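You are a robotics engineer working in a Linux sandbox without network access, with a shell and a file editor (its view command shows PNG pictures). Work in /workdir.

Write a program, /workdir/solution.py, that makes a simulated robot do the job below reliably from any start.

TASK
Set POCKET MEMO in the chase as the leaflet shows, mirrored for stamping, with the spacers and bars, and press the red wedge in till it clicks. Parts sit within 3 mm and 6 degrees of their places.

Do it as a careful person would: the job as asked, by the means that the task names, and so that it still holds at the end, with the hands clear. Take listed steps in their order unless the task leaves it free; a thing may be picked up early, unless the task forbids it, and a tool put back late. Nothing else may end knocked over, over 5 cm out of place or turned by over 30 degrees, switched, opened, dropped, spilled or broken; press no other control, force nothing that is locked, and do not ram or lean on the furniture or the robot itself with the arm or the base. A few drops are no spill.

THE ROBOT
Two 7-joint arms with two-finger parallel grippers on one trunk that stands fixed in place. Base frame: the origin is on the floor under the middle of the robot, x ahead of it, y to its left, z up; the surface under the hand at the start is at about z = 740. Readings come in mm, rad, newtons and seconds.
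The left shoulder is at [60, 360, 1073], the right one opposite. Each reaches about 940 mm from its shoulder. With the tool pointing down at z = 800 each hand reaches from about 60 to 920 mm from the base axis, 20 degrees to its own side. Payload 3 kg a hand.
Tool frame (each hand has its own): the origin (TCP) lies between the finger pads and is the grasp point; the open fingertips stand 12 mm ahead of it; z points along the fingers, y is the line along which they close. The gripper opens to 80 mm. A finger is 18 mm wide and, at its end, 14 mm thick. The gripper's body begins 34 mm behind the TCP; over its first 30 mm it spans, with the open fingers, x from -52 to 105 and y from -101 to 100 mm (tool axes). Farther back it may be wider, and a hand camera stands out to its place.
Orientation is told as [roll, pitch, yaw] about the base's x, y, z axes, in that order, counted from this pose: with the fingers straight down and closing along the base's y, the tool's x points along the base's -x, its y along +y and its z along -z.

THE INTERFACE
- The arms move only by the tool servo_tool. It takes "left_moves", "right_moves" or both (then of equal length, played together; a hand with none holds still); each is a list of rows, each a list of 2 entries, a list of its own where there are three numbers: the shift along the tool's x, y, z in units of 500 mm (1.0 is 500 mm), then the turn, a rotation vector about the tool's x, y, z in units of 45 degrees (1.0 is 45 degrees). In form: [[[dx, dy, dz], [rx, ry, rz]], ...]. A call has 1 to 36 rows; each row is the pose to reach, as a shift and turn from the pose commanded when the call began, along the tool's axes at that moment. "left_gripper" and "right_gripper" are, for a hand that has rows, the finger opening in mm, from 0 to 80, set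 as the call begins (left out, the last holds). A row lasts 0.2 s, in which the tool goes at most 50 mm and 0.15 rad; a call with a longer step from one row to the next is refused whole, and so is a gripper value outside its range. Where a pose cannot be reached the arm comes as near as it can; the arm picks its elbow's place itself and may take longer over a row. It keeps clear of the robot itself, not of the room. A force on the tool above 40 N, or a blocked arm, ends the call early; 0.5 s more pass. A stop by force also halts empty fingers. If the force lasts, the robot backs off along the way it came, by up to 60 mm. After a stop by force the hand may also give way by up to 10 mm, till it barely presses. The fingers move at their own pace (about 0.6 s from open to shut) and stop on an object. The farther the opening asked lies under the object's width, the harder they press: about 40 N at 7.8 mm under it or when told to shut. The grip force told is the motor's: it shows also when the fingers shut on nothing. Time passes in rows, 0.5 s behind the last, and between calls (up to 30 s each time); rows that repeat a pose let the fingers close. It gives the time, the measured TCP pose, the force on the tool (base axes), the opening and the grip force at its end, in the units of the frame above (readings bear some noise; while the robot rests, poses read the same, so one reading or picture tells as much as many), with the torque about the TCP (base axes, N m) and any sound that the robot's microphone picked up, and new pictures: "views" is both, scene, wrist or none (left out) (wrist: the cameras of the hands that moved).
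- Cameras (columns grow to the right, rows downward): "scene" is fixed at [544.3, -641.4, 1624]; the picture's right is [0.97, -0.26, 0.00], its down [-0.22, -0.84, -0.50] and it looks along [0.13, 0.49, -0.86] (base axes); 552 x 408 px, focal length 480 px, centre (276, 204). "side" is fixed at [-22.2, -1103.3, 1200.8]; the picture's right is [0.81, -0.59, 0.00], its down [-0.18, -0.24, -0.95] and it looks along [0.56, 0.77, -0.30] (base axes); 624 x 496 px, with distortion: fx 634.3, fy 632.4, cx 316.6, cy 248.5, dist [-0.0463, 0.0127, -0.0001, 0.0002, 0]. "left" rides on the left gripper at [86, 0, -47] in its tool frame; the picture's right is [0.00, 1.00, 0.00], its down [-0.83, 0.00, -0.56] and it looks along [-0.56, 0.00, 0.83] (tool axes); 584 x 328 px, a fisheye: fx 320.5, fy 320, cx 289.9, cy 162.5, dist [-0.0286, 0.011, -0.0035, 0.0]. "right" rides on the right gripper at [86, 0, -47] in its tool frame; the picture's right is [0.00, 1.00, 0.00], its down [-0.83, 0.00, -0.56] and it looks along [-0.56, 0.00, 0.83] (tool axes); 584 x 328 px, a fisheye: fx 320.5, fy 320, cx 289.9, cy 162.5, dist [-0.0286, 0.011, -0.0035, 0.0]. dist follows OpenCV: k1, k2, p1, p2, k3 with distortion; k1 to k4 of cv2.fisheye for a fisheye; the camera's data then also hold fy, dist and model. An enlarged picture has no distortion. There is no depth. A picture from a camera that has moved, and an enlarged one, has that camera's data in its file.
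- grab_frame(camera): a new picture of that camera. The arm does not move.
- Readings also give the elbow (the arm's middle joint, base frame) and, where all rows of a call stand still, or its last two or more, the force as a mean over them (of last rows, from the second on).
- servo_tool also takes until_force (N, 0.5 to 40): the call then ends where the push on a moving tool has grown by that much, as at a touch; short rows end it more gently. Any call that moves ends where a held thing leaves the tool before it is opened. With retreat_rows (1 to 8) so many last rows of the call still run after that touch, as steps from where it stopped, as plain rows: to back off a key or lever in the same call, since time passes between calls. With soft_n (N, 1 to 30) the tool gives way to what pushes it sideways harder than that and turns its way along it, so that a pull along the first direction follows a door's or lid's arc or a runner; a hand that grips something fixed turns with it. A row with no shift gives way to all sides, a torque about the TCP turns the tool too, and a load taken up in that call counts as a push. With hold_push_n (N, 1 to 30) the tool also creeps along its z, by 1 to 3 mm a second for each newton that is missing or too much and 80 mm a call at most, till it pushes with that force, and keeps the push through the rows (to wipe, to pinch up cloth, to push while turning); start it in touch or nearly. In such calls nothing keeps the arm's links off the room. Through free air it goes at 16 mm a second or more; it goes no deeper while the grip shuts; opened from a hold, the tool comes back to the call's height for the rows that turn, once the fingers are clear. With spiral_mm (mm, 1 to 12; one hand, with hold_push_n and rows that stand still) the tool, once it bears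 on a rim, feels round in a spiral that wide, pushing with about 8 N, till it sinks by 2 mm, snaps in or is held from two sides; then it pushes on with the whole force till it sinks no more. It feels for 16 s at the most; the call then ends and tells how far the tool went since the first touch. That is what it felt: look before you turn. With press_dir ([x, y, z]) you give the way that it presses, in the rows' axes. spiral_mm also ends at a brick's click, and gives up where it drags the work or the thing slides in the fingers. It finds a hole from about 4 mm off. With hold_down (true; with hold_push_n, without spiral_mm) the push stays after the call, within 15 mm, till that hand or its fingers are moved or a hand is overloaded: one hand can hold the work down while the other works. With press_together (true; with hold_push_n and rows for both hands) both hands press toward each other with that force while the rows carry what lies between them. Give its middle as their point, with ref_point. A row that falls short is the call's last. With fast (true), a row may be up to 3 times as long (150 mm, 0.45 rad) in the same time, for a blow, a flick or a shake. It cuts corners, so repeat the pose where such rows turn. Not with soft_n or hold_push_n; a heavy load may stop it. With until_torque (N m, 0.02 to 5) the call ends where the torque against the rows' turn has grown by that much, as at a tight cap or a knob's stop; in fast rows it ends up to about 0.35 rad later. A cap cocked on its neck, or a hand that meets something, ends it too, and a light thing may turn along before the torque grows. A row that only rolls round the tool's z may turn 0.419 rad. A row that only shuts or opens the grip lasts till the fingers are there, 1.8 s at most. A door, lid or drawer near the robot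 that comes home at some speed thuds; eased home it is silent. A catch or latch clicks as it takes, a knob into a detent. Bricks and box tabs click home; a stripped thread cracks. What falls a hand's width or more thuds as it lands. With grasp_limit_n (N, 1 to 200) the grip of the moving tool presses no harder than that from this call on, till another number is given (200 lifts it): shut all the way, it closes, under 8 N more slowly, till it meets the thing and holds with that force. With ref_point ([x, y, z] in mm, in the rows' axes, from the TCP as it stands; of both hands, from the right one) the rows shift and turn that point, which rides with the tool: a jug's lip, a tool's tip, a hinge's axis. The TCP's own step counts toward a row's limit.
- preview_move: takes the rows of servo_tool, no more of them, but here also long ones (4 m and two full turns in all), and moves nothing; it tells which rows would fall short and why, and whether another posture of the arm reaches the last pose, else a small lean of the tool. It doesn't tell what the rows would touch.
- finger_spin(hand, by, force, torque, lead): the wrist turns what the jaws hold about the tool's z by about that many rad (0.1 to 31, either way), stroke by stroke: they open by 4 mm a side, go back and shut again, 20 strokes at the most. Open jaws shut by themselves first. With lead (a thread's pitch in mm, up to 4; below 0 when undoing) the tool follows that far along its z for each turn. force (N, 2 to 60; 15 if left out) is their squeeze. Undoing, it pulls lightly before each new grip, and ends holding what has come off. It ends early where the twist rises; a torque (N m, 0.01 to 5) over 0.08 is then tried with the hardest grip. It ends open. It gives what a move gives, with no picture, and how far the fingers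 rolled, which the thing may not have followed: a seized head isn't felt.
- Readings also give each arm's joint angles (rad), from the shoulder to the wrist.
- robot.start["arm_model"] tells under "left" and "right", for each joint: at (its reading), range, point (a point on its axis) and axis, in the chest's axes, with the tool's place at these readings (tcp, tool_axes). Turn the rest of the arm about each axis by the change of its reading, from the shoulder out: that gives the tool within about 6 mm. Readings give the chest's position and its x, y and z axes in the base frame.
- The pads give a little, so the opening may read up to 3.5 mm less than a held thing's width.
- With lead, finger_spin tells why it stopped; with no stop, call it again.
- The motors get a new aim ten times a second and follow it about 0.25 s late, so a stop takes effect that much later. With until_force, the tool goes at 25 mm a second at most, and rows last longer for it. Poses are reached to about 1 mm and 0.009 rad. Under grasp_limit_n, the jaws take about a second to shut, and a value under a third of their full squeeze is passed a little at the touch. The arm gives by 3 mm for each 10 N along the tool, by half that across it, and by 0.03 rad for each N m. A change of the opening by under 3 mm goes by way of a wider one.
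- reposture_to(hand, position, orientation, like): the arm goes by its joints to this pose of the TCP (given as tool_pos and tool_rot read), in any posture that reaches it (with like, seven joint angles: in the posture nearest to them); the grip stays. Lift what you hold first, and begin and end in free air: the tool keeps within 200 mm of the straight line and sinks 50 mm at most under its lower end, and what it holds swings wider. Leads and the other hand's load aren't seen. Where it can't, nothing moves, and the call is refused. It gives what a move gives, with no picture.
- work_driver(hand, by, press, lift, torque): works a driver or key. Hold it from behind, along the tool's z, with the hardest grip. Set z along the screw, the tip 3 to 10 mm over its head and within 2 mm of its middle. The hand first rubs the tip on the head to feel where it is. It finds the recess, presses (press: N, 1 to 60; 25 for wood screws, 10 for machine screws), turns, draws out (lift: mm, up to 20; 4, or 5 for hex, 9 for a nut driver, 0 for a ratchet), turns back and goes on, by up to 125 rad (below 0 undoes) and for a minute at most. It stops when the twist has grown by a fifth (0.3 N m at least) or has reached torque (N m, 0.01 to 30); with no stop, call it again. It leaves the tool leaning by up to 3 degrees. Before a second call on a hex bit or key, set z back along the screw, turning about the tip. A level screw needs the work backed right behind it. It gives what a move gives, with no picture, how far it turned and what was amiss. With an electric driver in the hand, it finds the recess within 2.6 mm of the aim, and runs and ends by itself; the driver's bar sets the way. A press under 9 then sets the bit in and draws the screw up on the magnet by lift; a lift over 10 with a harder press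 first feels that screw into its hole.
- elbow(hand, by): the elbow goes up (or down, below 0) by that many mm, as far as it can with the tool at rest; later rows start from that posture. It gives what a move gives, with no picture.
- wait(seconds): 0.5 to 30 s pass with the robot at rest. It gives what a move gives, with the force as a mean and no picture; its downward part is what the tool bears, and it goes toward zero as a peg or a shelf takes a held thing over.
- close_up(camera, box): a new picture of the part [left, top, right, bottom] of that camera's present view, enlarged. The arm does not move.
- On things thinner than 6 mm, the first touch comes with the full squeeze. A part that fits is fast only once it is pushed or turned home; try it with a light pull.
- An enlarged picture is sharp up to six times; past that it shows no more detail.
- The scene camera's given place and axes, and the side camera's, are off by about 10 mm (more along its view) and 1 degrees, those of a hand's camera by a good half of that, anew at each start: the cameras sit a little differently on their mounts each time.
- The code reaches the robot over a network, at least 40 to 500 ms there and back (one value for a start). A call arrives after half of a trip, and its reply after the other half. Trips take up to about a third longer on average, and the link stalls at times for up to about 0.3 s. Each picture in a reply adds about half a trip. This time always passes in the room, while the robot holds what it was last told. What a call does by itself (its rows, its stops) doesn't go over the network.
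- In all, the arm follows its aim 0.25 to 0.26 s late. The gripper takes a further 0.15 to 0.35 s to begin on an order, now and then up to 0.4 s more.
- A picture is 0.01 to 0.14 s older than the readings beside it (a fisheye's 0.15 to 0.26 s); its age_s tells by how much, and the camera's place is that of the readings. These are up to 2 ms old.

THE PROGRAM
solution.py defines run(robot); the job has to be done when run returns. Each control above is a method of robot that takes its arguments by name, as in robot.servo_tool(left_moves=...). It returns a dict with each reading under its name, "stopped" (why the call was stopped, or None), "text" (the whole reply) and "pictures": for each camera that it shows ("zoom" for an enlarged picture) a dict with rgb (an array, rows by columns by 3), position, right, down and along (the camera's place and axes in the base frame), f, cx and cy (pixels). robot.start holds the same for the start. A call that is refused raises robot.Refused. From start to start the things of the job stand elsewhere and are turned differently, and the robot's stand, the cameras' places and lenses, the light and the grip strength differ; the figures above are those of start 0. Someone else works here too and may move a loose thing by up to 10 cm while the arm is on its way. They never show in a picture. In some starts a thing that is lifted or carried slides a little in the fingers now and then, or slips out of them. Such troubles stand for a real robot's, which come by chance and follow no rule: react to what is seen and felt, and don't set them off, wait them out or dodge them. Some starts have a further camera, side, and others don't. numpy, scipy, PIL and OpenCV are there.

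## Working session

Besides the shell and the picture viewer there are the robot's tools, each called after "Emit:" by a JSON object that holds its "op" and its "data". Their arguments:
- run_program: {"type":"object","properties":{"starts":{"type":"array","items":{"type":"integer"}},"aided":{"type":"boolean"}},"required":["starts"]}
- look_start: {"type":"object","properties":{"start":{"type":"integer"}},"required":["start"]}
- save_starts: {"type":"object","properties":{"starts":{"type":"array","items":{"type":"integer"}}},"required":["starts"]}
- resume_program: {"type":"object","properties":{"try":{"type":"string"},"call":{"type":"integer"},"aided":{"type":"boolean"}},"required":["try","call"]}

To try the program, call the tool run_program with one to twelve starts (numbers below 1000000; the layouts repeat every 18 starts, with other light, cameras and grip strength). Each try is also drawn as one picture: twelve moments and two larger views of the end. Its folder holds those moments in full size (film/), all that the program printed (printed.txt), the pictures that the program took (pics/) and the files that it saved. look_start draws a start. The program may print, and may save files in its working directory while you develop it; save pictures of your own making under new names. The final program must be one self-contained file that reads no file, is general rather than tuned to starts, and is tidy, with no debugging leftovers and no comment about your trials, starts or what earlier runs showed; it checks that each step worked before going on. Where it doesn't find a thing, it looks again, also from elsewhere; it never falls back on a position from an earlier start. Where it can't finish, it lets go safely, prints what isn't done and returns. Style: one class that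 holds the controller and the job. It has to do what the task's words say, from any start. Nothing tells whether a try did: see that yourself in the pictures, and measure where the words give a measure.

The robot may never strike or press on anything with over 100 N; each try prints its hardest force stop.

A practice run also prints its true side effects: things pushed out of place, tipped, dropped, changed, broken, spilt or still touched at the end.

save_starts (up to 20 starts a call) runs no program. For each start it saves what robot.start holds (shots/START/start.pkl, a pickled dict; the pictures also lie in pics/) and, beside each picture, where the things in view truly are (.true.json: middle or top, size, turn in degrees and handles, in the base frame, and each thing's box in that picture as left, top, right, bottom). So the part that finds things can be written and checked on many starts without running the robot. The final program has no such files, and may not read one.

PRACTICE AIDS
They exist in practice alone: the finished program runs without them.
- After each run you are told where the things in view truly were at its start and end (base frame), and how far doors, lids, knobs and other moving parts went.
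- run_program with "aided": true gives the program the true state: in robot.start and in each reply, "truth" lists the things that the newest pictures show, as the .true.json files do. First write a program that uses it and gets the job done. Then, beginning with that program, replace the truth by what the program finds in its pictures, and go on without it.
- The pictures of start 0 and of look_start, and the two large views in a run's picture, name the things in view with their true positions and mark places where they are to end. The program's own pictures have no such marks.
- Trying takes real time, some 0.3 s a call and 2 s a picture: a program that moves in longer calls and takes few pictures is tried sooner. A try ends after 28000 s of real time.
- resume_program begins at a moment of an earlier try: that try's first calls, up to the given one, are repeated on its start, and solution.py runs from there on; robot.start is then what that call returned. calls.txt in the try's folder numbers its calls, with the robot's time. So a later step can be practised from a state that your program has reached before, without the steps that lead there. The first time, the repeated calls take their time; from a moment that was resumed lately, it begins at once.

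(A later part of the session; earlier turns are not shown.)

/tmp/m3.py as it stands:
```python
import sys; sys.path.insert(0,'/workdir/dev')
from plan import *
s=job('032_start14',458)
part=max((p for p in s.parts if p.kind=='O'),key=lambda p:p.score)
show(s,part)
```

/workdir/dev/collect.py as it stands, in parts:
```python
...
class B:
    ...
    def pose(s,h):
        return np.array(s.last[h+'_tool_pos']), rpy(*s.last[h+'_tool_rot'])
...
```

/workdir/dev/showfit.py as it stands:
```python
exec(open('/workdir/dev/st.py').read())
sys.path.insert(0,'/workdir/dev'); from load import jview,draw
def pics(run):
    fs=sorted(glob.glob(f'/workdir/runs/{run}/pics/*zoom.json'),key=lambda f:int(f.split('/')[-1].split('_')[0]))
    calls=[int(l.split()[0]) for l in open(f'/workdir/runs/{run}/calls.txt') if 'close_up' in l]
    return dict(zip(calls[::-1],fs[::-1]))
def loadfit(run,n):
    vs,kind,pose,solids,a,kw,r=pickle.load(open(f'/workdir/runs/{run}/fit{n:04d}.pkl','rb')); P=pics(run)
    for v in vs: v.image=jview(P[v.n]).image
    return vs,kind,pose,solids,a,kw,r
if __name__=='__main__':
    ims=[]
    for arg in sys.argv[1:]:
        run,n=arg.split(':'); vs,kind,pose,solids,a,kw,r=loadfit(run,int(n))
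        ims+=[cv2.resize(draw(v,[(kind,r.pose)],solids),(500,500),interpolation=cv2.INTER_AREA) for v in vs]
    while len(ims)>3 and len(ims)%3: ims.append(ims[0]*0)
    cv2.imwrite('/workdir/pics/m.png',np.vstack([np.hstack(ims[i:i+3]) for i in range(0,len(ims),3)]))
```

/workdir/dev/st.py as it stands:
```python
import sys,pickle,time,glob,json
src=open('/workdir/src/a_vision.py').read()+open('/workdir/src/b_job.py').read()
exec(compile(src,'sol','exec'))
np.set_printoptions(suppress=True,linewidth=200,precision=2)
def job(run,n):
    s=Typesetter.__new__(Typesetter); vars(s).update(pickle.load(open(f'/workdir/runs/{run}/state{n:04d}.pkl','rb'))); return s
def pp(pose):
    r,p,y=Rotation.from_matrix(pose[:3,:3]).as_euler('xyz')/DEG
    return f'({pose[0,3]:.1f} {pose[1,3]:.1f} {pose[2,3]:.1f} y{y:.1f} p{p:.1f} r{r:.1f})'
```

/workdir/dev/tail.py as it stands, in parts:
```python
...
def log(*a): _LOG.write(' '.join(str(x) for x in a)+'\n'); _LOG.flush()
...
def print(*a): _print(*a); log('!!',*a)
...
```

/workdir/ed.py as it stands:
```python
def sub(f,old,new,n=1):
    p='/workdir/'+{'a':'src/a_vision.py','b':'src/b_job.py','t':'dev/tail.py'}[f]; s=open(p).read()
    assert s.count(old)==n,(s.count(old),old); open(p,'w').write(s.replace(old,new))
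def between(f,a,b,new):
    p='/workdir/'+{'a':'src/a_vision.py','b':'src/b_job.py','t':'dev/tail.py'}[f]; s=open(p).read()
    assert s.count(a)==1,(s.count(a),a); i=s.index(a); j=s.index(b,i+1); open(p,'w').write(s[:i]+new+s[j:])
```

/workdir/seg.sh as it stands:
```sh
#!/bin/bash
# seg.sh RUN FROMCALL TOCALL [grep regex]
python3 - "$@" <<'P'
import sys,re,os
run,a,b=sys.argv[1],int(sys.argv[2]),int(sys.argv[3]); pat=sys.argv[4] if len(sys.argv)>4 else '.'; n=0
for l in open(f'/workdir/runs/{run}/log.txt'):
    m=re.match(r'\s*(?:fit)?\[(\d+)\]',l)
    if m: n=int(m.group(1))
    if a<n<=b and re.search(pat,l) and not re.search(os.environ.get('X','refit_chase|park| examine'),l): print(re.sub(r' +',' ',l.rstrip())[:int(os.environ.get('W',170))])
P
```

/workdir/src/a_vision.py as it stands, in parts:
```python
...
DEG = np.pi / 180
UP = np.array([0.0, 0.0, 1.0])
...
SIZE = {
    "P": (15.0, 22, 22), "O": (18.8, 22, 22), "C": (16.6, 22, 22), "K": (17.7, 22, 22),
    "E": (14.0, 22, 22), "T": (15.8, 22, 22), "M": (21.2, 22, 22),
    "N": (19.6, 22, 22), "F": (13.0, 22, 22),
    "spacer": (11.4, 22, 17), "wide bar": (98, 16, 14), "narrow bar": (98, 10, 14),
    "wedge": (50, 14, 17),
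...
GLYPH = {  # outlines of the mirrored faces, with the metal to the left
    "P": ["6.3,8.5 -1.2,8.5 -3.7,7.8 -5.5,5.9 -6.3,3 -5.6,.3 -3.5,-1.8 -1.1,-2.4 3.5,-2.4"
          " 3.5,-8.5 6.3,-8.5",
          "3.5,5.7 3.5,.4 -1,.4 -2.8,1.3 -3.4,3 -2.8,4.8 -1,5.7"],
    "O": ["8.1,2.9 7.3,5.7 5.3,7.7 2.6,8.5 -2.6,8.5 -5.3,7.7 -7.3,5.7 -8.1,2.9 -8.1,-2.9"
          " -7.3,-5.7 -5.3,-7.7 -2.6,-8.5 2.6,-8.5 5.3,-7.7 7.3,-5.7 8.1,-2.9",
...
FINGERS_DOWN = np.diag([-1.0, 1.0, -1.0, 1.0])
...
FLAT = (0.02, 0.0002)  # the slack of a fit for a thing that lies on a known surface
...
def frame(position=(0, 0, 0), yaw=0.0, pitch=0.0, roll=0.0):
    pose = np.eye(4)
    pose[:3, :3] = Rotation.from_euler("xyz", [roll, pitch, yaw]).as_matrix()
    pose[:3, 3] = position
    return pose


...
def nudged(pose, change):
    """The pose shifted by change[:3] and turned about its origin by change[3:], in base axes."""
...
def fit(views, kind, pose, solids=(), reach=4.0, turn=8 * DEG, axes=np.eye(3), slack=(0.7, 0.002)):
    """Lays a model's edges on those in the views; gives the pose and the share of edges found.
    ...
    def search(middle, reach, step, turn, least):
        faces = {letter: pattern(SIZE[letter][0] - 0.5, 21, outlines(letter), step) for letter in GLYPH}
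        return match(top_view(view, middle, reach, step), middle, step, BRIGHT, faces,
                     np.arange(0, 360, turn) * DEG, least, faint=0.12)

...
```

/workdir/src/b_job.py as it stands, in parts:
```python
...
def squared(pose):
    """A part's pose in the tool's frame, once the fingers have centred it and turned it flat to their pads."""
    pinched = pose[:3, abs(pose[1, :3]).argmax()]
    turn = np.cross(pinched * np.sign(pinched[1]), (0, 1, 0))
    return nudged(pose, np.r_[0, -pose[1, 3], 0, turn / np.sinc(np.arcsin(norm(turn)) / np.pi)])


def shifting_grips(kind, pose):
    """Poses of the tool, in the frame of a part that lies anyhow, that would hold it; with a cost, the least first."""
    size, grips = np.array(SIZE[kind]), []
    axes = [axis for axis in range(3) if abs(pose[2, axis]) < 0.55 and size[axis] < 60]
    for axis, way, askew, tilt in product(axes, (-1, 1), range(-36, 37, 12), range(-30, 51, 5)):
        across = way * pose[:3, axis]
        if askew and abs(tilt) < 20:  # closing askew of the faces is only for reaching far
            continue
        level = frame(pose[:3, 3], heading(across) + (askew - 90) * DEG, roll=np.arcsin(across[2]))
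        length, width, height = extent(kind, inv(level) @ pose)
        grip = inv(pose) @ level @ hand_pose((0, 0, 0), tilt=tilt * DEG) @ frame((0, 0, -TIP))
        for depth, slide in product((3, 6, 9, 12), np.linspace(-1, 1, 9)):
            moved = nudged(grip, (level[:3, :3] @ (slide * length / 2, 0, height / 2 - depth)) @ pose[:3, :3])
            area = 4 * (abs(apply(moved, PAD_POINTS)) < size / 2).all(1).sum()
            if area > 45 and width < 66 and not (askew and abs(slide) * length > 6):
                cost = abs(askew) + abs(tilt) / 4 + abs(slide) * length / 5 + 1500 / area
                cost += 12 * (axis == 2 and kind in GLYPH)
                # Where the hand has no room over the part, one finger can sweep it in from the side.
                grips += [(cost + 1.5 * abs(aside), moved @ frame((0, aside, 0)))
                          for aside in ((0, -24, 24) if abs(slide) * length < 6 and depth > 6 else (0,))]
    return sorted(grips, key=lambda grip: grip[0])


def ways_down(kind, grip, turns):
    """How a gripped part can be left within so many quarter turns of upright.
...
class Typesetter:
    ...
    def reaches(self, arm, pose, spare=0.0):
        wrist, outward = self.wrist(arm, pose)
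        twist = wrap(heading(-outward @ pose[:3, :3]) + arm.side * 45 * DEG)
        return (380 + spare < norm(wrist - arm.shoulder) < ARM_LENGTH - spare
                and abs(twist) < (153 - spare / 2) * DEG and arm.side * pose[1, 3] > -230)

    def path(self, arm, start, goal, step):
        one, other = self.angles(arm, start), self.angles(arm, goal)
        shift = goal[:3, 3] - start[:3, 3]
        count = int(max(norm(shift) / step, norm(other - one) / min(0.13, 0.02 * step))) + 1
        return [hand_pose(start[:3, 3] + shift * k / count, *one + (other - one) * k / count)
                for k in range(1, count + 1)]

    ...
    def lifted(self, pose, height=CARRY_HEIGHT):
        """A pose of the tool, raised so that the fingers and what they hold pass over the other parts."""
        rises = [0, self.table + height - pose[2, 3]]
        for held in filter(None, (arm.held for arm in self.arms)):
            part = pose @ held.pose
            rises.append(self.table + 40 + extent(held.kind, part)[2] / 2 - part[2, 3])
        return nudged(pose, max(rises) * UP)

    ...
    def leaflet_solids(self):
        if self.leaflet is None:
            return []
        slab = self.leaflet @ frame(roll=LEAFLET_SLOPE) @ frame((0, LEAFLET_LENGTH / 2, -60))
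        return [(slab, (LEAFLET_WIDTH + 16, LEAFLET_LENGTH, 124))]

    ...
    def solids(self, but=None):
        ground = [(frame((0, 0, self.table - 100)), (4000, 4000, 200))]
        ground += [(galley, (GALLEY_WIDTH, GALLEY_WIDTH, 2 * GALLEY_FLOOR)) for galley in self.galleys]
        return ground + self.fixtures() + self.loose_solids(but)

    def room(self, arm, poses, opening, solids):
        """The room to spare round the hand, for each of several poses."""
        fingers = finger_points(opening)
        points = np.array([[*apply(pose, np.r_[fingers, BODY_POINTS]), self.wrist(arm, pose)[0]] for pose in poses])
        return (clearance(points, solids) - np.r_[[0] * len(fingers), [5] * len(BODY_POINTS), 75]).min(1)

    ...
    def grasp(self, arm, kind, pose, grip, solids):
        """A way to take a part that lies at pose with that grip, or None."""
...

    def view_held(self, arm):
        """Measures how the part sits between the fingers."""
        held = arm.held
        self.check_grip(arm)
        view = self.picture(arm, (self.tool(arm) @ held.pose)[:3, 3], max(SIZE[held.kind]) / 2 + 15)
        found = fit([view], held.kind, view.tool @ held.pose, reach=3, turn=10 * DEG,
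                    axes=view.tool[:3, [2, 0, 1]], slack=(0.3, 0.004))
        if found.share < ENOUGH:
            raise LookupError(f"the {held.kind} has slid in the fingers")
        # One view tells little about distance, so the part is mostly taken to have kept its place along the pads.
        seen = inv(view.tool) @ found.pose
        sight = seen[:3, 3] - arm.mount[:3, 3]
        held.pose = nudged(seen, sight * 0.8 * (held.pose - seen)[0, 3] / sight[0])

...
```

```bash
cd /workdir && cat > /tmp/m.py <<'E'
exec(open('/workdir/dev/st.py').read())
s=job('032_start14',458)
part=max((p for p in s.parts if p.kind=='O'),key=lambda p:p.score); slot=[x for x in s.slots if x.filled is None][0]
sol=s.solids(part); arm=s.arms[0]; rows=[]
for cost,g in shifting_grips('O',part.pose):
    t=part.pose@g
    if s.reaches(arm,t) and s.reaches(arm,s.lifted(t)):
        w=abs(g[:3,1])@SIZE['O']+2*abs(inv(g)[1,3])
        rows.append((round(s.room(arm,[t,nudged(t,15*UP)],w+4,sol).min(),1),round(s.room(arm,[t],w+4,s.leaflet_solids()).min(),1),round(cost),round(w),pp(t@FINGERS_DOWN),len(list(ways_down('O',inv(squared(inv(g))),0))), bool(s.grasp(arm,'O',part.pose,g,sol))))
print(len(rows))
for r in sorted(rows)[::-1][:14]: print(*r)
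E
python3 /tmp/m.py; ./seg.sh 032_start6 68 100 'STOP|!!|take|steer'
```

```text
577
5.5 5.5 92 77 (891.5 -271.3 761.6 y-113.8 p45.0 r0.1) 1 False
2.5 5.0 90 77 (891.5 -271.3 758.6 y-113.8 p45.0 r0.1) 1 False
-1.1 15.9 93 77 (891.2 -271.9 760.8 y-113.8 p50.0 r0.1) 1 False
-2.8 -1.4 55 26 (912.1 -276.8 769.5 y35.9 p-30.0 r0.3) 1 False
-2.8 -1.4 44 26 (912.0 -276.8 766.5 y35.9 p-30.0 r0.3) 1 False
-2.8 -1.6 40 26 (912.0 -276.8 763.5 y35.9 p-30.0 r0.3) 1 False
-3.2 3.7 88 76 (895.0 -261.7 763.6 y47.9 p-30.0 r0.3) 1 False
-3.5 3.4 87 76 (895.7 -261.0 764.1 y48.0 p-25.0 r0.3) 1 False
-3.5 3.4 84 76 (895.6 -261.0 761.1 y48.0 p-25.0 r0.3) 1 False
-4.1 15.2 91 77 (891.2 -271.9 757.8 y-113.8 p50.0 r0.1) 1 False
-4.1 -4.1 91 77 (891.8 -270.6 762.3 y-113.8 p40.0 r0.1) 1 False
-4.1 -4.1 89 77 (891.8 -270.6 759.3 y-113.8 p40.0 r0.1) 1 False
-4.3 3.7 86 76 (895.0 -261.7 760.6 y47.9 p-30.0 r0.3) 1 False
-4.4 -3.4 38 26 (912.0 -276.8 760.5 y35.9 p-30.0 r0.3) 1 False
[69] t170 r steer (639.0 -394.5 869.5 y90.0 p28.0 r0.0) e[ 0.5 -1.7 -2.6] F[0.1, 0.4, -0.1] w79.7 E-368/0.2
[72] t174 r steer (569.2 -395.0 868.7 y90.0 p28.0 r-0.0) e[-2.8 0.2 -2.7] F[-0.3, -0.5, 0.1] w79.7 E-364/0.2
[74] t178 r steer (639.8 -448.0 810.3 y108.3 p0.0 r-0.3) e[-1.3 1.2 -2. ] F[-0.3, 0.4, 0.7] w28.6 E-457/0.4
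 fit[75] take P (639.5 -447.4 750.8 y18.2 p-0.3 r0.1) d[-0.3 0.5 0. ] share 1.00/0.76/59 true [640.0, -448.0] z[740.0, 763.0] y18.0 t0
[76] t181 r take (639.5 -447.5 777.8 y108.2 p0.0 r-0.3) e[ 0.2 0.6 -1.2] F[0.0, -0.7, -0.5] w28.6 E-461/0.4
[77] t182 r take (639.5 -447.5 777.8 y108.2 p0.0 r-0.3) e[0.4 0.4 0.3] F[0.8, 0.3, -0.5] w28.6 E-462/0.4
[78] t185 r take (639.5 -447.5 761.8 y108.2 p0.0 r-0.3) e[-0.2 0.3 0.5] F[-0.4, 0.1, -0.5] w28.6 E-464/0.3
[79] t187 r take (639.5 -447.5 761.8 y108.2 p0.0 r-0.3) e[-0.1 0.5 0.6] F[-0.4, 0.3, 0.2] w14.4 E-466/0.3
[80] t193 r steer (519.9 0.5 810.3 y90.0 p0.2 r0.0) e[-0. -0.8 -0.3] F[-0.2, 0.1, -0.4] w0.0 E-276/0.4 STOP row 24 (right hand): the held thing left the tool; the command
!! Trying again: the right hand was stopped on its way.
[82] t198 r steer (520.0 53.0 873.5 y89.9 p28.0 r0.0) e[ 0.9 1. -4. ] F[0.2, 0.2, 0.6] w79.4 E-198/0.3
[84] t204 r steer (509.1 0.8 866.7 y-37.7 p-7.0 r0.0) e[ 0.2 -0.4 1.9] F[0.8, 0.6, 0.2] w79.4 E-236/-0.0
[86] t209 r steer (509.9 -18.7 866.7 y42.3 p-7.0 r0.0) e[-1.1 -0.2 0.4] F[-0.6, -0.1, -0.3] w79.4 E-276/0.3
[88] t213 r steer (529.2 -21.3 866.7 y122.3 p-7.0 r0.0) e[-0.3 0.8 0.1] F[-0.5, 1.0, -0.3] w79.4 E-319/0.6
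[90] t218 r steer (535.1 -2.7 866.7 y-157.7 p-7.0 r0.0) e[-1.2 -0.8 0.5] F[0.0, -0.5, 1.6] w79.4 E-330/0.8
[92] t223 r steer (521.3 -8.6 810.3 y-179.5 p0.2 r0.1) e[1.1 1.2 1.2] F[-0.3, -0.3, -1.1] w35.6 E-314/0.7
 fit[93] take P (520.6 -8.2 751.4 y0.4 p-0.2 r-0.1) d[-0.7 0.4 -0. ] share 1.00/0.73/61 true [521.0, -8.0] z[740.0, 763.0] y0.0 t0
[94] t225 r take (520.6 -8.2 782.9 y-179.6 p0.2 r0.1) e[ 0.2 -0.6 0.1] F[-1.3, -0.4, 0.1] w35.6 E-305/0.6
[95] t228 r take (520.6 -8.2 766.9 y-179.6 p0.2 r0.1) e[0.2 0.5 0.8] F[0.5, 0.4, 1.2] w35.6 E-304/0.6
[96] t230 r take (520.6 -8.2 766.9 y-179.6 p0.2 r0.1) e[0.2 0.5 0.9] F[0.2, -0.4, -0.6] w21.3 E-304/0.6
[97] t234 r steer (701.4 -22.4 818.3 y90.0 p0.0 r-0.0) e[-54.7 4.1 -2.7] F[0.2, -0.4, 0.5] w0.4 E-282/0.4 STOP row 13 (right hand): the held thing left the tool; the comm
!! Trying again: the right hand was stopped on its way.
[99] t238 r steer (622.1 29.7 873.5 y117.1 p28.0 r0.0) e[-0.7 0.1 1.3] F[-1.0, 0.3, -0.9] w79.6 E-210/0.3
```

```bash
cd /workdir && python3 - <<'E'
from ed import *
sub('b','''                grips += [(cost + 1.5 * abs(aside), moved @ frame((0, aside, 0)))
                          for aside in ((0, -24, 24) if abs(slide) * length < 6 and depth > 6 else (0,))]
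''','''                sides = (0, -1, 1) if abs(slide) * length < 6 and depth > 6 else (0,)
                grips += [(cost + 35 * abs(side), moved @ frame((0, side * (71 - width) / 2, 0))) for side in sides]
''')
E
python3 /tmp/m.py | head -6; python3 /tmp/m3.py; python3 dev/showfit.py 032_start7:277 032_start7:286
```

```text
565
5.5 6.1 91 71 (894.2 -272.5 761.6 y-113.8 p45.0 r0.1) 1 True
2.5 6.0 89 71 (894.2 -272.5 758.6 y-113.8 p45.0 r0.1) 1 True
-1.1 16.2 92 71 (893.9 -273.1 760.8 y-113.8 p50.0 r0.1) 1 False
-2.8 -1.4 55 26 (912.1 -276.8 769.5 y35.9 p-30.0 r0.3) 1 False
-2.8 -1.4 44 26 (912.0 -276.8 766.5 y35.9 p-30.0 r0.3) 1 False
O (916.9 -273.2 751.1 y102.1 p-0.3 r-0.1) | c2 r [-114.   45.    0.] w71+8 A0 3s -> t45 lean0 | c1 r [180.   0.   0.] w22+14 A128 0s
```

View /workdir/pics/m.png

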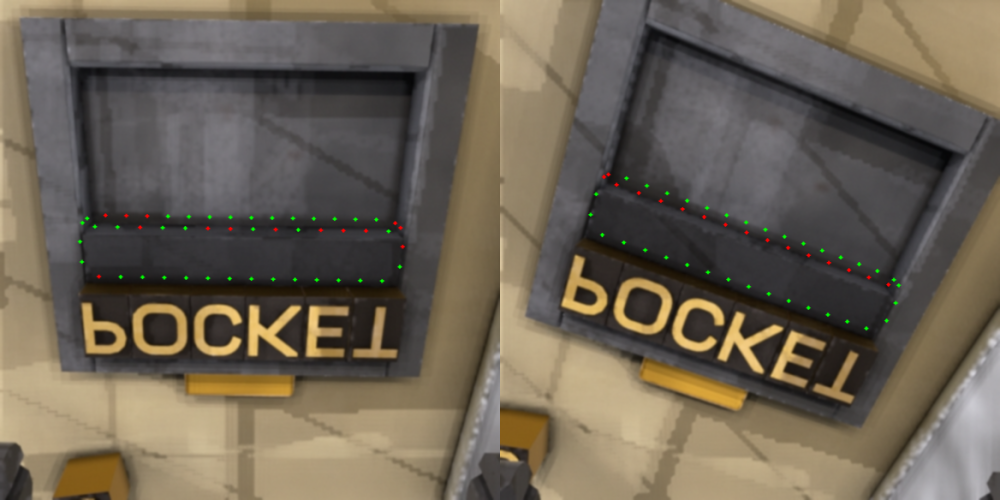

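```bash
cd /workdir && cat dev/showfit.py; cat > dev/tight.py <<'E'
import sys,re,warnings; sys.path.insert(0,'/workdir/dev'); warnings.simplefilter('ignore')
from showfit import *
import glob,os
for d in sorted(glob.glob('/workdir/runs/03[12]*')):
    run=os.path.basename(d); L=open(d+'/log.txt').read().split('\n'); out=[]
    for n in sorted({int(m.group(1)) for l in L for m in [re.search(r'fit\[(\d+)\] check_slot',l)] if m}):
        vs,kind,pose,solids,a,kw,r=loadfit(run,n)
        if kind in GLYPH: continue
        pose=pose@frame((0,4,0))
        t=fit(vs,kind,pose,solids,0.8,1*DEG,slack=FLAT)
        w=max([fit(vs,kind,pose,solids,2.5,6*DEG,slack=FLAT),r],key=lambda f:f.strength)
        f=[fit(vs,kind,w.pose@frame((0,dy,0)),solids,0.8,1*DEG,slack=FLAT) for dy in (3,5,8)]
        o=lambda f:(inv(pose)@f.pose)[:2,3].round(1)
        print(run,n,kind,f'tight {t.share:.2f}/{t.strength:.2f}',o(t),f'wide {w.share:.2f}/{w.strength:.2f}',o(w),'false',*[f'{x.share:.2f}/{x.strength:.2f}' for x in f])
E
python3 dev/tight.py; grep -h " push " runs/03[12]*/log.txt | grep -v "F.*w.* E[^ ]* *$" | sed 's/.* e\[/e[/' | cut -c1-70 | awk 'NR%4==0' | head -30
```

```text
exec(open('/workdir/dev/st.py').read())
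sys.path.insert(0,'/workdir/dev'); from load import jview,draw
def pics(run):
    fs=sorted(glob.glob(f'/workdir/runs/{run}/pics/*zoom.json'),key=lambda f:int(f.split('/')[-1].split('_')[0]))
    calls=[int(l.split()[0]) for l in open(f'/workdir/runs/{run}/calls.txt') if 'close_up' in l]
    return dict(zip(calls[::-1],fs[::-1]))
def loadfit(run,n):
    vs,kind,pose,solids,a,kw,r=pickle.load(open(f'/workdir/runs/{run}/fit{n:04d}.pkl','rb')); P=pics(run)
    for v in vs: v.image=jview(P[v.n]).image
    return vs,kind,pose,solids,a,kw,r
if __name__=='__main__':
    ims=[]
    for arg in sys.argv[1:]:
        run,n=arg.split(':'); vs,kind,pose,solids,a,kw,r=loadfit(run,int(n))
        ims+=[cv2.resize(draw(v,[(kind,r.pose)],solids),(500,500),interpolation=cv2.INTER_AREA) for v in vs]
    while len(ims)>3 and len(ims)%3: ims.append(ims[0]*0)
    cv2.imwrite('/workdir/pics/m.png',np.vstack([np.hstack(ims[i:i+3]) for i in range(0,len(ims),3)]))
031_start0 287 wide bar tight 0.98/0.61 [-0.6  0.4] wide 1.00/0.69 [-0.6  0.4] false 0.18/0.11 0.50/0.37 0.50/0.32
031_start0 337 spacer tight 1.00/0.83 [0.1 0.2] wide 1.00/0.93 [0.1 0.2] false 0.67/0.53 0.67/0.49 0.61/0.45
031_start0 522 spacer tight 1.00/0.90 [-0.2 -0.1] wide 1.00/0.91 [-0.2 -0.1] false 0.55/0.48 0.50/0.39 0.46/0.28
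031_start0 548 narrow bar tight 0.86/0.52 [ 0.8 -0.1] wide 0.86/0.52 [ 0.8 -0.1] false 0.94/0.48 0.93/0.40 1.00/0.55
031_start0 578 wedge tight 0.89/0.58 [-0.5 -0.2] wide 0.93/0.61 [-0.5 -0.2] false 0.57/0.29 0.14/0.11 0.33/0.19
031_start1 290 wide bar tight 0.87/0.45 [-0.7  0. ] wide 0.85/0.55 [-0.6  0. ] false 0.26/0.12 0.47/0.30 0.00/0.00
031_start1 326 spacer tight 1.00/0.66 [-0.4 -0.4] wide 1.00/0.68 [-0.4 -0.4] false 0.61/0.42 0.56/0.38 0.56/0.36
031_start1 541 spacer tight 1.00/0.82 [-0.4 -0.1] wide 1.00/0.87 [-0.4 -0.1] false 0.60/0.41 0.60/0.42 0.61/0.25
031_start1 570 narrow bar tight 0.94/0.82 [0.2 0.7] wide 0.94/0.85 [0.2 0.7] false 0.87/0.30 1.00/0.49 1.00/0.86
031_start1 597 wedge tight 0.96/0.49 [-0.6 -0.2] wide 0.69/0.58 [-0.6 -0.2] false 0.62/0.40 0.22/0.08 0.33/0.16
031_start13 305 wide bar tight 1.00/0.58 [1. 0.] wide 1.00/0.61 [1. 0.] false 0.53/0.31 0.50/0.25 0.00/0.00
031_start13 339 spacer tight 1.00/0.88 [0.1 0.1] wide 1.00/0.92 [0.1 0.1] false 0.67/0.57 0.61/0.50 0.61/0.45
031_start13 544 spacer tight 1.00/0.91 [ 0.1 -0.1] wide 1.00/0.93 [ 0.1 -0.1] false 0.55/0.50 0.42/0.39 0.46/0.29
031_start13 571 narrow bar tight 1.00/0.88 [-0.   0.3] wide 1.00/0.92 [-0.   0.3] false 0.07/0.06 0.80/0.31 1.00/0.84
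031_start13 599 wedge tight 0.88/0.71 [ 0.3 -0. ] wide 0.88/0.75 [ 0.8 -0. ] false 0.58/0.28 0.23/0.12 0.38/0.15
031_start4 428 wide bar tight 0.60/0.23 [1.  1.5] wide 0.92/0.57 [0.9 1.8] false 0.39/0.10 0.50/0.28 0.50/0.28
031_start4 474 spacer tight 1.00/0.93 [-0.5  0.1] wide 1.00/0.94 [-0.5  0.1] false 0.72/0.65 0.67/0.55 0.67/0.41
031_start4 481 spacer tight 1.00/0.89 [-0.1  0.1] wide 1.00/0.93 [-0.1  0.1] false 0.78/0.60 0.61/0.51 0.61/0.39
031_start4 622 spacer tight 1.00/0.93 [-0.3  0.3] wide 1.00/0.95 [-0.3  0.3] false 0.55/0.51 0.50/0.41 0.46/0.28
031_start4 647 narrow bar tight 0.94/0.84 [0.2 0.1] wide 0.94/0.84 [0.2 0.1] false 0.00/0.04 0.93/0.55 1.00/0.68
031_start4 674 wedge tight 0.88/0.72 [0.1 0.2] wide 0.85/0.73 [0.  0.2] false 0.54/0.27 0.23/0.11 0.46/0.23
032_start14 308 wide bar tight 1.00/0.46 [-0.8  0.1] wide 1.00/0.48 [-0.8  0.1] false 0.50/0.24 0.50/0.21 0.00/0.00
032_start14 358 spacer tight 1.00/0.71 [-0.2  0.1] wide 1.00/0.71 [-0.2  0.1] false 0.63/0.40 0.56/0.34 0.46/0.29
032_start17 302 wide bar tight 0.90/0.46 [0.6 0.1] wide 0.90/0.46 [0.6 0.1] false 0.46/0.15 0.47/0.30 0.47/0.25
032_start17 330 spacer tight 1.00/0.92 [-0.9 -0. ] wide 1.00/0.92 [-0.9 -0. ] false 0.78/0.68 0.61/0.57 0.61/0.51
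032_start17 337 spacer tight 1.00/0.90 [-1.  -0.1] wide 1.00/0.90 [-1.  -0.1] false 0.83/0.65 0.83/0.57 0.72/0.51
032_start17 493 spacer tight 1.00/0.92 [-0.8 -0.2] wide 1.00/0.92 [-0.8 -0.2] false 0.55/0.51 0.42/0.41 0.46/0.28
032_start17 520 narrow bar tight 1.00/0.77 [0.8 0.4] wide 1.00/0.77 [0.9 0.4] false 0.07/0.13 1.00/0.54 1.00/0.68
032_start17 563 wedge tight 0.73/0.36 [ 0.1 -0.9] wide 0.88/0.71 [ 0.6 -1.3] false 0.54/0.26 0.19/0.10 0.31/0.12
032_start5 260 wide bar tight 0.87/0.38 [-0.7  0.4] wide 0.86/0.38 [-0.7  0.4] false 0.35/0.12 0.41/0.13 0.41/0.15
032_start5 288 spacer tight 1.00/0.70 [0.2 0.1] wide 1.00/0.70 [0.2 0.1] false 0.63/0.41 0.54/0.36 0.54/0.33
032_start5 431 spacer tight 1.00/0.95 [-0.6  0.2] wide 1.00/0.95 [-0.6  0.2] false 0.55/0.52 0.50/0.42 0.50/0.40
032_start5 471 narrow bar tight 1.00/0.67 [0.3 0.1] wide 1.00/0.70 [0.3 0.2] false 0.07/0.08 0.93/0.47 1.00/0.58
032_start5 496 wedge tight 0.88/0.66 [-0.1 -0.8] wide 0.88/0.66 [-0.1 -0.8] false 0.46/0.26 0.15/0.07 0.50/0.35
032_start6 499 wide bar tight 0.94/0.48 [0.6 0.3] wide 0.98/0.52 [1.3 0.3] false 0.43/0.19 0.50/0.26 0.16/0.06
032_start6 529 spacer tight 1.00/0.70 [0.3 0.1] wide 1.00/0.70 [0.3 0.1] false 0.63/0.42 0.63/0.39 0.58/0.32
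032_start6 710 spacer tight 1.00/0.94 [-1.3 -0.2] wide 1.00/0.94 [-1.3 -0.2] false 0.55/0.52 0.42/0.40 0.31/0.29
032_start6 741 narrow bar tight 0.50/0.24 [ 0. -1.] wide 0.88/0.64 [ 4.  -3.3] false 0.38/0.22 0.33/0.21 0.47/0.29
032_start7 277 wide bar tight 0.88/0.30 [-0.3  0.3] wide 0.88/0.36 [ 0.9 -2.5] false 0.90/0.31 0.69/0.29 0.35/0.14
032_start7 286 wide bar tight 0.84/0.36 [-0.4  0. ] wide 0.68/0.30 [-0.4  2.4] false 0.40/0.17 0.22/0.08 0.20/0.07
032_start8 269 wide bar tight 0.97/0.55 [0.9 0.5] wide 0.97/0.55 [0.9 0.5] false 0.43/0.13 0.50/0.27 0.50/0.24
032_start8 299 spacer tight 1.00/0.94 [-1.1  0. ] wide 1.00/0.94 [-1.1  0. ] false 0.78/0.67 0.67/0.57 0.67/0.54
032_start8 306 spacer tight 0.83/0.59 [-0.9 -0.6] wide 1.00/0.86 [-1.3 -0.6] false 0.72/0.57 0.61/0.48 0.61/0.40
032_start8 509 spacer tight 1.00/0.79 [-1. -0.] wide 1.00/0.72 [-1.2 -0. ] false 0.83/0.52 0.61/0.37 0.61/0.33
032_start8 536 narrow bar tight 0.83/0.73 [ 0.5 -0.4] wide 0.82/0.71 [ 0.5 -0.4] false 0.13/0.14 1.00/0.57 0.93/0.70
032_start8 563 wedge tight 0.50/0.43 [-0.5 -0. ] wide 0.88/0.74 [ 0.  -1.7] false 0.50/0.27 0.12/0.12 0.38/0.18
e[-1.8 -0.2 -0.4] F[-1.2, 0.2, -0.6] w40.5 E-257/-0.0 STOP row 28 (rig
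e[-1.9 -0.8 -0.7] F[-1.0, -0.4, -0.3] w40.1 E175/0.0 STOP row 28 (left
e[-0.8  0.1 -0.3] F[-0.6, 0.9, -0.1] w0.0 E-300/0.4 STOP row 15 (right
e[-0.5 -0.3 -0.9] F[-1.2, -0.5, -0.3] w0.0 E-242/0.3 STOP row 15 (righ
e[-0.1 -1.   0.1] F[-1.3, 0.5, 0.3] w0.0 E244/0.3 STOP row 15 (left ha
e[0.2 0.7 1. ] F[-0.6, 0.7, 0.1] w0.1 E-278/0.3 STOP row 8 (right hand
```

```bash
cd /workdir && grep -H "view_held \(narrow\|wide\|wedge\)" runs/03[12]*/log.txt | sed 's/runs.//; s/.log.txt: *fit//; s/view_held//' | cut -c1-170; python3 dev/showfit.py $(grep -H "view_held narrow" runs/032*/log.txt | sed 's/runs.\(.*\).log.txt: *fit.\([0-9]*\).*/\1:\2/' | head -3)
```

```text
031_start0[270]  wide bar (730.7 -79.9 808.1 y-89.7 p0.3 r0.1) d[-0.1  0.5 -0.1] share 0.85/0.69/34 true [731.0, -81.0] z[802.0, 816.0] y90.0 t0
031_start0[536]  narrow bar (697.2 -77.1 801.7 y-90.0 p0.9 r0.1) d[-0.   2.7 -2.2] share 1.00/0.72/23 true [697.0, -80.0] z[797.0, 811.0] y90.0 t0
031_start0[562]  wedge (684.6 -80.6 809.9 y-89.9 p0.2 r-1.4) d[-1.   0.1  0.7] share 0.83/0.58/42 true [686.0, -81.0] z[801.0, 818.0] y-90.0 t0
031_start1[274]  wide bar (632.5 -130.5 807.9 y-89.9 p-0.4 r-0.2) d[-0.1  0.  -0.4] share 0.62/0.40/24 true [633.0, -130.0] z[801.0, 815.0] y-90.0 t0
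031_start1[556]  narrow bar (597.1 -129.7 803.2 y-89.8 p2.7 r-0.1) d[-0.3 -0.5 -0.5] share 0.96/0.74/24 true [597.0, -130.0] z[794.0, 813.0] y-90.0 t3
031_start1[583]  wedge (586.5 -130.1 807.3 y-89.8 p0.1 r4.5) d[ 1.4 -0.   0.8] share 0.96/0.65/28 true [586.0, -130.0] z[798.0, 815.0] y90.0 t0
031_start13[287]  wide bar (581.6 -80.2 807.2 y-90.3 p-0.1 r0.0) d[ 0.1 -0.4 -0.6] share 0.96/0.68/28 true [581.0, -79.0] z[801.0, 815.0] y90.0 t0
031_start13[558]  narrow bar (545.5 -77.6 809.6 y-90.0 p-5.0 r-0.2) d[-0.2  2.3  2.6] share 0.91/0.73/23 true [545.0, -80.0] z[800.0, 815.0] y89.0 t0
031_start13[584]  wedge (539.5 -76.9 807.0 y-90.1 p-0.0 r-0.0) d[ 3.1 -0.2 -1.3] share 0.57/0.44/37 true [537.0, -77.0] z[800.0, 817.0] y90.0 t0
031_start4[372]  wide bar (632.9 -131.5 808.6 y-90.5 p0.3 r0.2) d[-0.2  0.3  1.1] share 0.86/0.57/22 true [633.0, -131.0] z[801.0, 815.0] y-90.0 t0
031_start4[391]  wide bar (633.6 -128.9 811.7 y-90.2 p-2.2 r-0.0) d[0.2 1.3 3. ] share 0.65/0.44/20 true [633.0, -129.0] z[801.0, 816.0] y-90.0 t0
031_start4[410]  wide bar (631.5 -133.2 809.4 y-90.2 p-0.9 r0.2) d[-0.  -2.1  1. ] share 0.75/0.53/20 true [632.0, -133.0] z[801.0, 815.0] y-90.0 t1
031_start4[634]  narrow bar (597.3 -127.1 806.5 y-89.8 p-3.8 r0.1) d[0.1 3.2 1.3] share 0.71/0.59/21 true [598.0, -131.0] z[799.0, 813.0] y91.0 t0
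031_start4[660]  wedge (585.4 -130.0 807.2 y-89.7 p0.2 r-0.9) d[ 0.8  0.2 -0.6] share 0.74/0.56/42 true [585.0, -130.0] z[799.0, 816.0] y90.0 t0
032_start14[289]  wide bar (632.2 -77.5 807.8 y-90.4 p-0.7 r-0.2) d[ 0.   0.9 -0.7] share 1.00/0.59/32 true [632.0, -79.0] z[802.0, 816.0] y90.0 t0
032_start17[285]  wide bar (682.1 -32.5 808.4 y-90.5 p-0.4 r-0.0) d[ 0.1 -0.6  0.1] share 0.97/0.63/30 true [682.0, -31.0] z[801.0, 815.0] y89.0 t0
032_start17[506]  narrow bar (647.7 -30.2 807.1 y-89.5 p-1.3 r0.4) d[0.1 0.5 1.3] share 1.00/0.67/23 true [648.0, -31.0] z[798.0, 813.0] y-89.0 t0
032_start17[549]  wedge (637.1 -29.9 808.9 y-90.1 p-0.0 r-0.7) d[1.  0.1 0.6] share 0.81/0.54/42 true [635.0, -30.0] z[801.0, 818.0] y-90.0 t0
032_start5[244]  wide bar (681.1 -30.4 809.6 y-90.0 p-1.9 r-0.1) d[-0.1  0.5  2.6] share 0.79/0.35/24 true [681.0, -30.0] z[800.0, 815.0] y90.0 t0
032_start5[459]  narrow bar (648.0 -30.7 805.6 y-90.2 p1.8 r0.2) d[ 0.3 -0.4 -0.4] share 0.95/0.60/22 true [648.0, -30.0] z[799.0, 813.0] y-90.0 t1
032_start5[483]  wedge (641.8 -30.1 806.2 y-90.3 p-0.4 r1.1) d[ 4.  -0.1 -1.3] share 0.79/0.51/42 true [636.0, -30.0] z[800.0, 817.0] y-90.0 t0
032_start6[483]  wide bar (682.6 20.8 812.0 y-89.8 p0.9 r0.1) d[-0.3  0.4  1.1] share 0.79/0.50/29 true [683.0, 20.0] z[804.0, 818.0] y-90.0 t0
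032_start6[724]  narrow bar (647.6 22.0 802.7 y-90.3 p3.9 r0.1) d[ 0.2  2.2 -3.8] share 0.74/0.48/23 true [648.0, 19.0] z[800.0, 814.0] y90.0 t1
032_start7[259]  wide bar (580.9 -29.9 807.4 y-90.1 p-0.3 r-0.0) d[-0.1 -0.5 -0.2] share 0.96/0.53/28 true [581.0, -29.0] z[801.0, 815.0] y90.0 t0
032_start8[250]  wide bar (681.2 -30.9 808.4 y-90.2 p-0.1 r0.1) d[-0.1 -0.7 -0.2] share 0.91/0.51/32 true [681.0, -30.0] z[802.0, 816.0] y90.0 t0
032_start8[524]  narrow bar (647.7 -27.5 803.8 y-90.1 p1.1 r0.1) d[-0.3  2.5 -1.6] share 1.00/0.58/21 true [648.0, -30.0] z[799.0, 813.0] y90.0 t0
032_start8[549]  wedge (637.7 -32.2 806.6 y-90.2 p0.0 r-0.2) d[ 1.5  0.1 -0.5] share 0.83/0.50/42 true [636.0, -32.0] z[798.0, 816.0] y90.0 t0
```

View /workdir/pics/m.png

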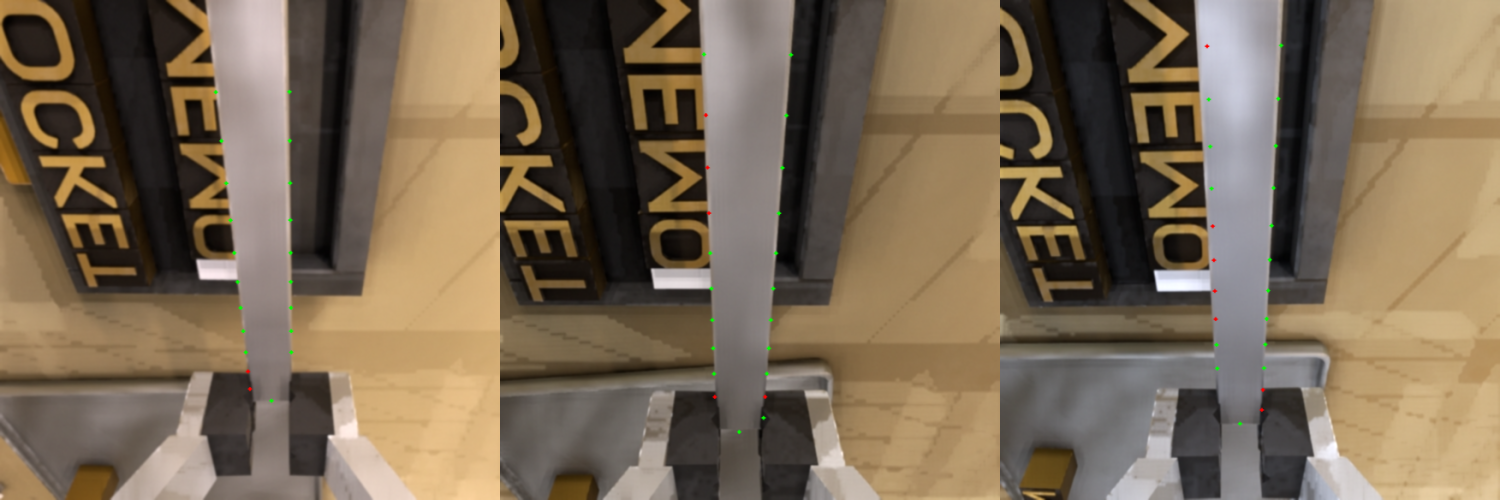

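```bash
cd /workdir && grep -n "sides = \|sweep" src/b_job.py; X=zzz ./seg.sh 032_start6 722 748; python3 dev/showfit.py 032_start6:741
```

```text
72:                # Where the hand has no room over the part, one finger can sweep it in from the side.
73:                sides = (0, -1, 1) if abs(slide) * length < 6 and depth > 6 else (0,)
514:        sweep = abs(inv(grip)[1, 3])
515:        width = abs(grip[:3, 1]) @ SIZE[kind] + 2 * sweep
518:                     for opening in np.arange(width + gap, width - 2 * sweep, -20))
[723] t1622 r steer (647.6 68.8 818.3 y89.9 p0.0 r0.0) e[ 0.1 -0.2 1.8] F[0.0, 0.6, -0.5] w8.9 E-218/0.3
 fit[724] view_held narrow bar (647.6 22.0 802.7 y-90.3 p3.9 r0.1) d[ 0.2 2.2 -3.8] share 0.74/0.48/23 true [648.0, 19.0] z[800.0, 814.0] y90.0 t1
 fit[725] refit_chase chase (670.0 19.7 748.3 y-90.1 p-0.0 r0.0) d[ 0. -0. 0.] share 1.00/0.60/39 true [677.0, 20.0] z[740.0, 759.0] y-90.0 t0
 fit[725] refit_chase chase (670.1 19.7 748.3 y-90.0 p-0.0 r0.0) d[ 0. -0. 0.] share 1.00/0.60/39 true [677.0, 20.0] z[740.0, 759.0] y-90.0 t0
[726] t1624 r tilt_in (643.3 71.9 802.4 y90.0 p-1.3 r-0.0) e[-0.9 -0.3 1.4] F[-0.1, 0.0, -1.4] w8.9 E-221/0.3
[727] t1626 r tilt_in (643.3 71.9 802.4 y90.0 p-1.3 r-0.0) e[-0. -0.8 -0.1] F[1.1, -1.4, -0.4] w8.9 E-217/0.3
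[728] t1627 r tilt_in (643.3 71.9 802.4 y90.0 p-1.3 r-0.0) e[ 0.1 0.7 -0.2] F[0.5, 1.2, -0.5] w8.9 E-216/0.3
[729] t1630 r tilt_in (646.8 71.7 780.9 y90.0 p-1.6 r-0.0) e[ 0.9 0.1 -0.7] F[-2.2, 0.1, -0.2] w8.9 E-217/0.3
[730] t1634 r feel (646.8 62.3 780.9 y90.0 p-1.6 r-0.0) e[1.1 3. 0.4] F[-0.8, 0.3, -0.1] w8.9 E-219/0.3 STOP row 14 (right hand): touch
 FELT [-1.6 0. 0. ]
[731] t1635 r tilt_in (646.8 65.2 780.7 y90.0 p-1.6 r-0.0) e[ 0.4 -0.1 -0.5] F[-0.1, 2.6, 0.6] w8.9 E-219/0.3
[732] t1637 r tilt_in (646.8 65.4 778.4 y90.0 p-2.3 r-0.0) e[-0.3 -0.5 -0.9] F[2.0, 2.0, 0.1] w8.9 E-220/0.3
[733] t1638 r tilt_in (646.8 65.4 778.4 y90.0 p-2.3 r-0.0) e[-0.3 -0.5 -0.9] F[-0.2, 1.5, -0.6] w8.9 E-220/0.3
[734] t1639 r tilt_in (646.8 65.4 778.4 y90.0 p-2.3 r-0.0) e[ 0.4 0.1 -0.9] F[0.8, -1.3, 0.7] w8.9 E-222/0.3
[735] t1640 r tilt_in (646.8 65.4 778.4 y90.0 p-2.3 r-0.0) e[-0.8 -0.3 -0. ] F[-0.5, 1.1, -0.2] w8.9 E-221/0.3
[736] t1642 r tilt_in (646.8 65.4 778.4 y90.0 p-2.3 r-0.0) e[ 0.2 -0.3 0.2] F[0.0, 1.4, 0.2] w8.9 E-221/0.3
[737] t1644 r release (646.8 65.4 778.4 y90.0 p-2.3 r-0.0) e[ 0.3 -0.2 0.2] F[0.2, 1.1, 0.7] w16.0 E-221/0.3
[738] t1646 r release (646.8 65.4 788.3 y90.0 p-2.3 r-0.0) e[ 1.2 -1.1 -0.2] F[0.5, 0.0, 1.2] w15.9 E-224/0.3
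[739] t1648 r steer (670.1 49.4 851.7 y90.0 p14.0 r0.0) e[0.2 0.6 1.1] F[-1.0, -0.2, -0.5] w79.8 E-196/0.2
 fit[740] refit_chase chase (670.1 19.4 748.3 y-90.1 p-0.0 r-0.0) d[ 0.1 -0.4 0. ] share 0.97/0.56/71 true [677.0, 20.0] z[740.0, 759.0] y-90.0 t0
 fit[740] refit_chase chase (670.1 19.4 748.3 y-90.1 p-0.0 r-0.0) d[ 0.1 -0.4 0. ] share 0.97/0.56/71 true [677.0, 20.0] z[740.0, 759.0] y-90.0 t0
 fit[741] check_slot narrow bar (644.2 17.9 755.3 y-87.7 p0.0 r-0.0) d[-2.9 -1.8 0. ] share 0.60/0.32/40 true [645.0, 16.0] z[748.0, 773.0] y93.0 t7
 fit[741] check_slot narrow bar (643.7 15.8 755.3 y-88.6 p-0.0 r0.0) d[ 0.7 -4. -0. ] share 0.88/0.64/42 true [645.0, 16.0] z[748.0, 773.0] y93.0 t7
 SLOT narrow bar (3.6 -3.9 -0.0 y1.4 p-0.0 r0.0) ('vs true', [-1.3, -0.2], 93.0, 7, [748.0, 773.0])
!! Trying again: the narrow bar does not sit in its place.
[742] t1650 r recover (670.1 49.6 852.0 y90.0 p14.0 r0.0) e[0.2 0.4 0.8] F[-0.3, -0.7, 1.1] w79.8 E-196/0.2
=== BRING narrow bar at call 742
[743] t1653 r steer (625.4 66.3 873.5 y110.0 p28.0 r0.0) e[ 1.3 -1.1 -0.9] F[0.1, 0.0, 0.7] w79.8 E-176/0.1
[746] t1659 r steer (560.0 42.1 873.2 y110.0 p28.0 r-0.0) e[-0.6 -2.2 2.8] F[0.3, 0.1, -0.1] w79.8 E-198/0.2
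 fit[747] recognise narrow bar (646.6 15.5 755.8 y94.9 p0.0 r0.1) d[1.7 1.7 0.5] share 0.73/0.57/63 true [645.0, 16.0] z[748.0, 773.0] y93.0 t7
 fit[747] recognise narrow bar (645.4 16.9 753.7 y94.5 p-0.0 r-90.0) d[0.6 3.1 0.4] share 0.56/0.37/64 true [645.0, 16.0] z[748.0, 773.0] y93.0 t7
!! Trying again: the narrow bar cannot be gripped where it lies.
[748] t1680 r recover (559.8 41.4 874.0 y110.0 p28.0 r0.0) e[-0.4 -1.5 2. ] F[-0.5, 0.8, -1.0] w79.8 E-198/0.2
=== BRING narrow bar at call 748
```

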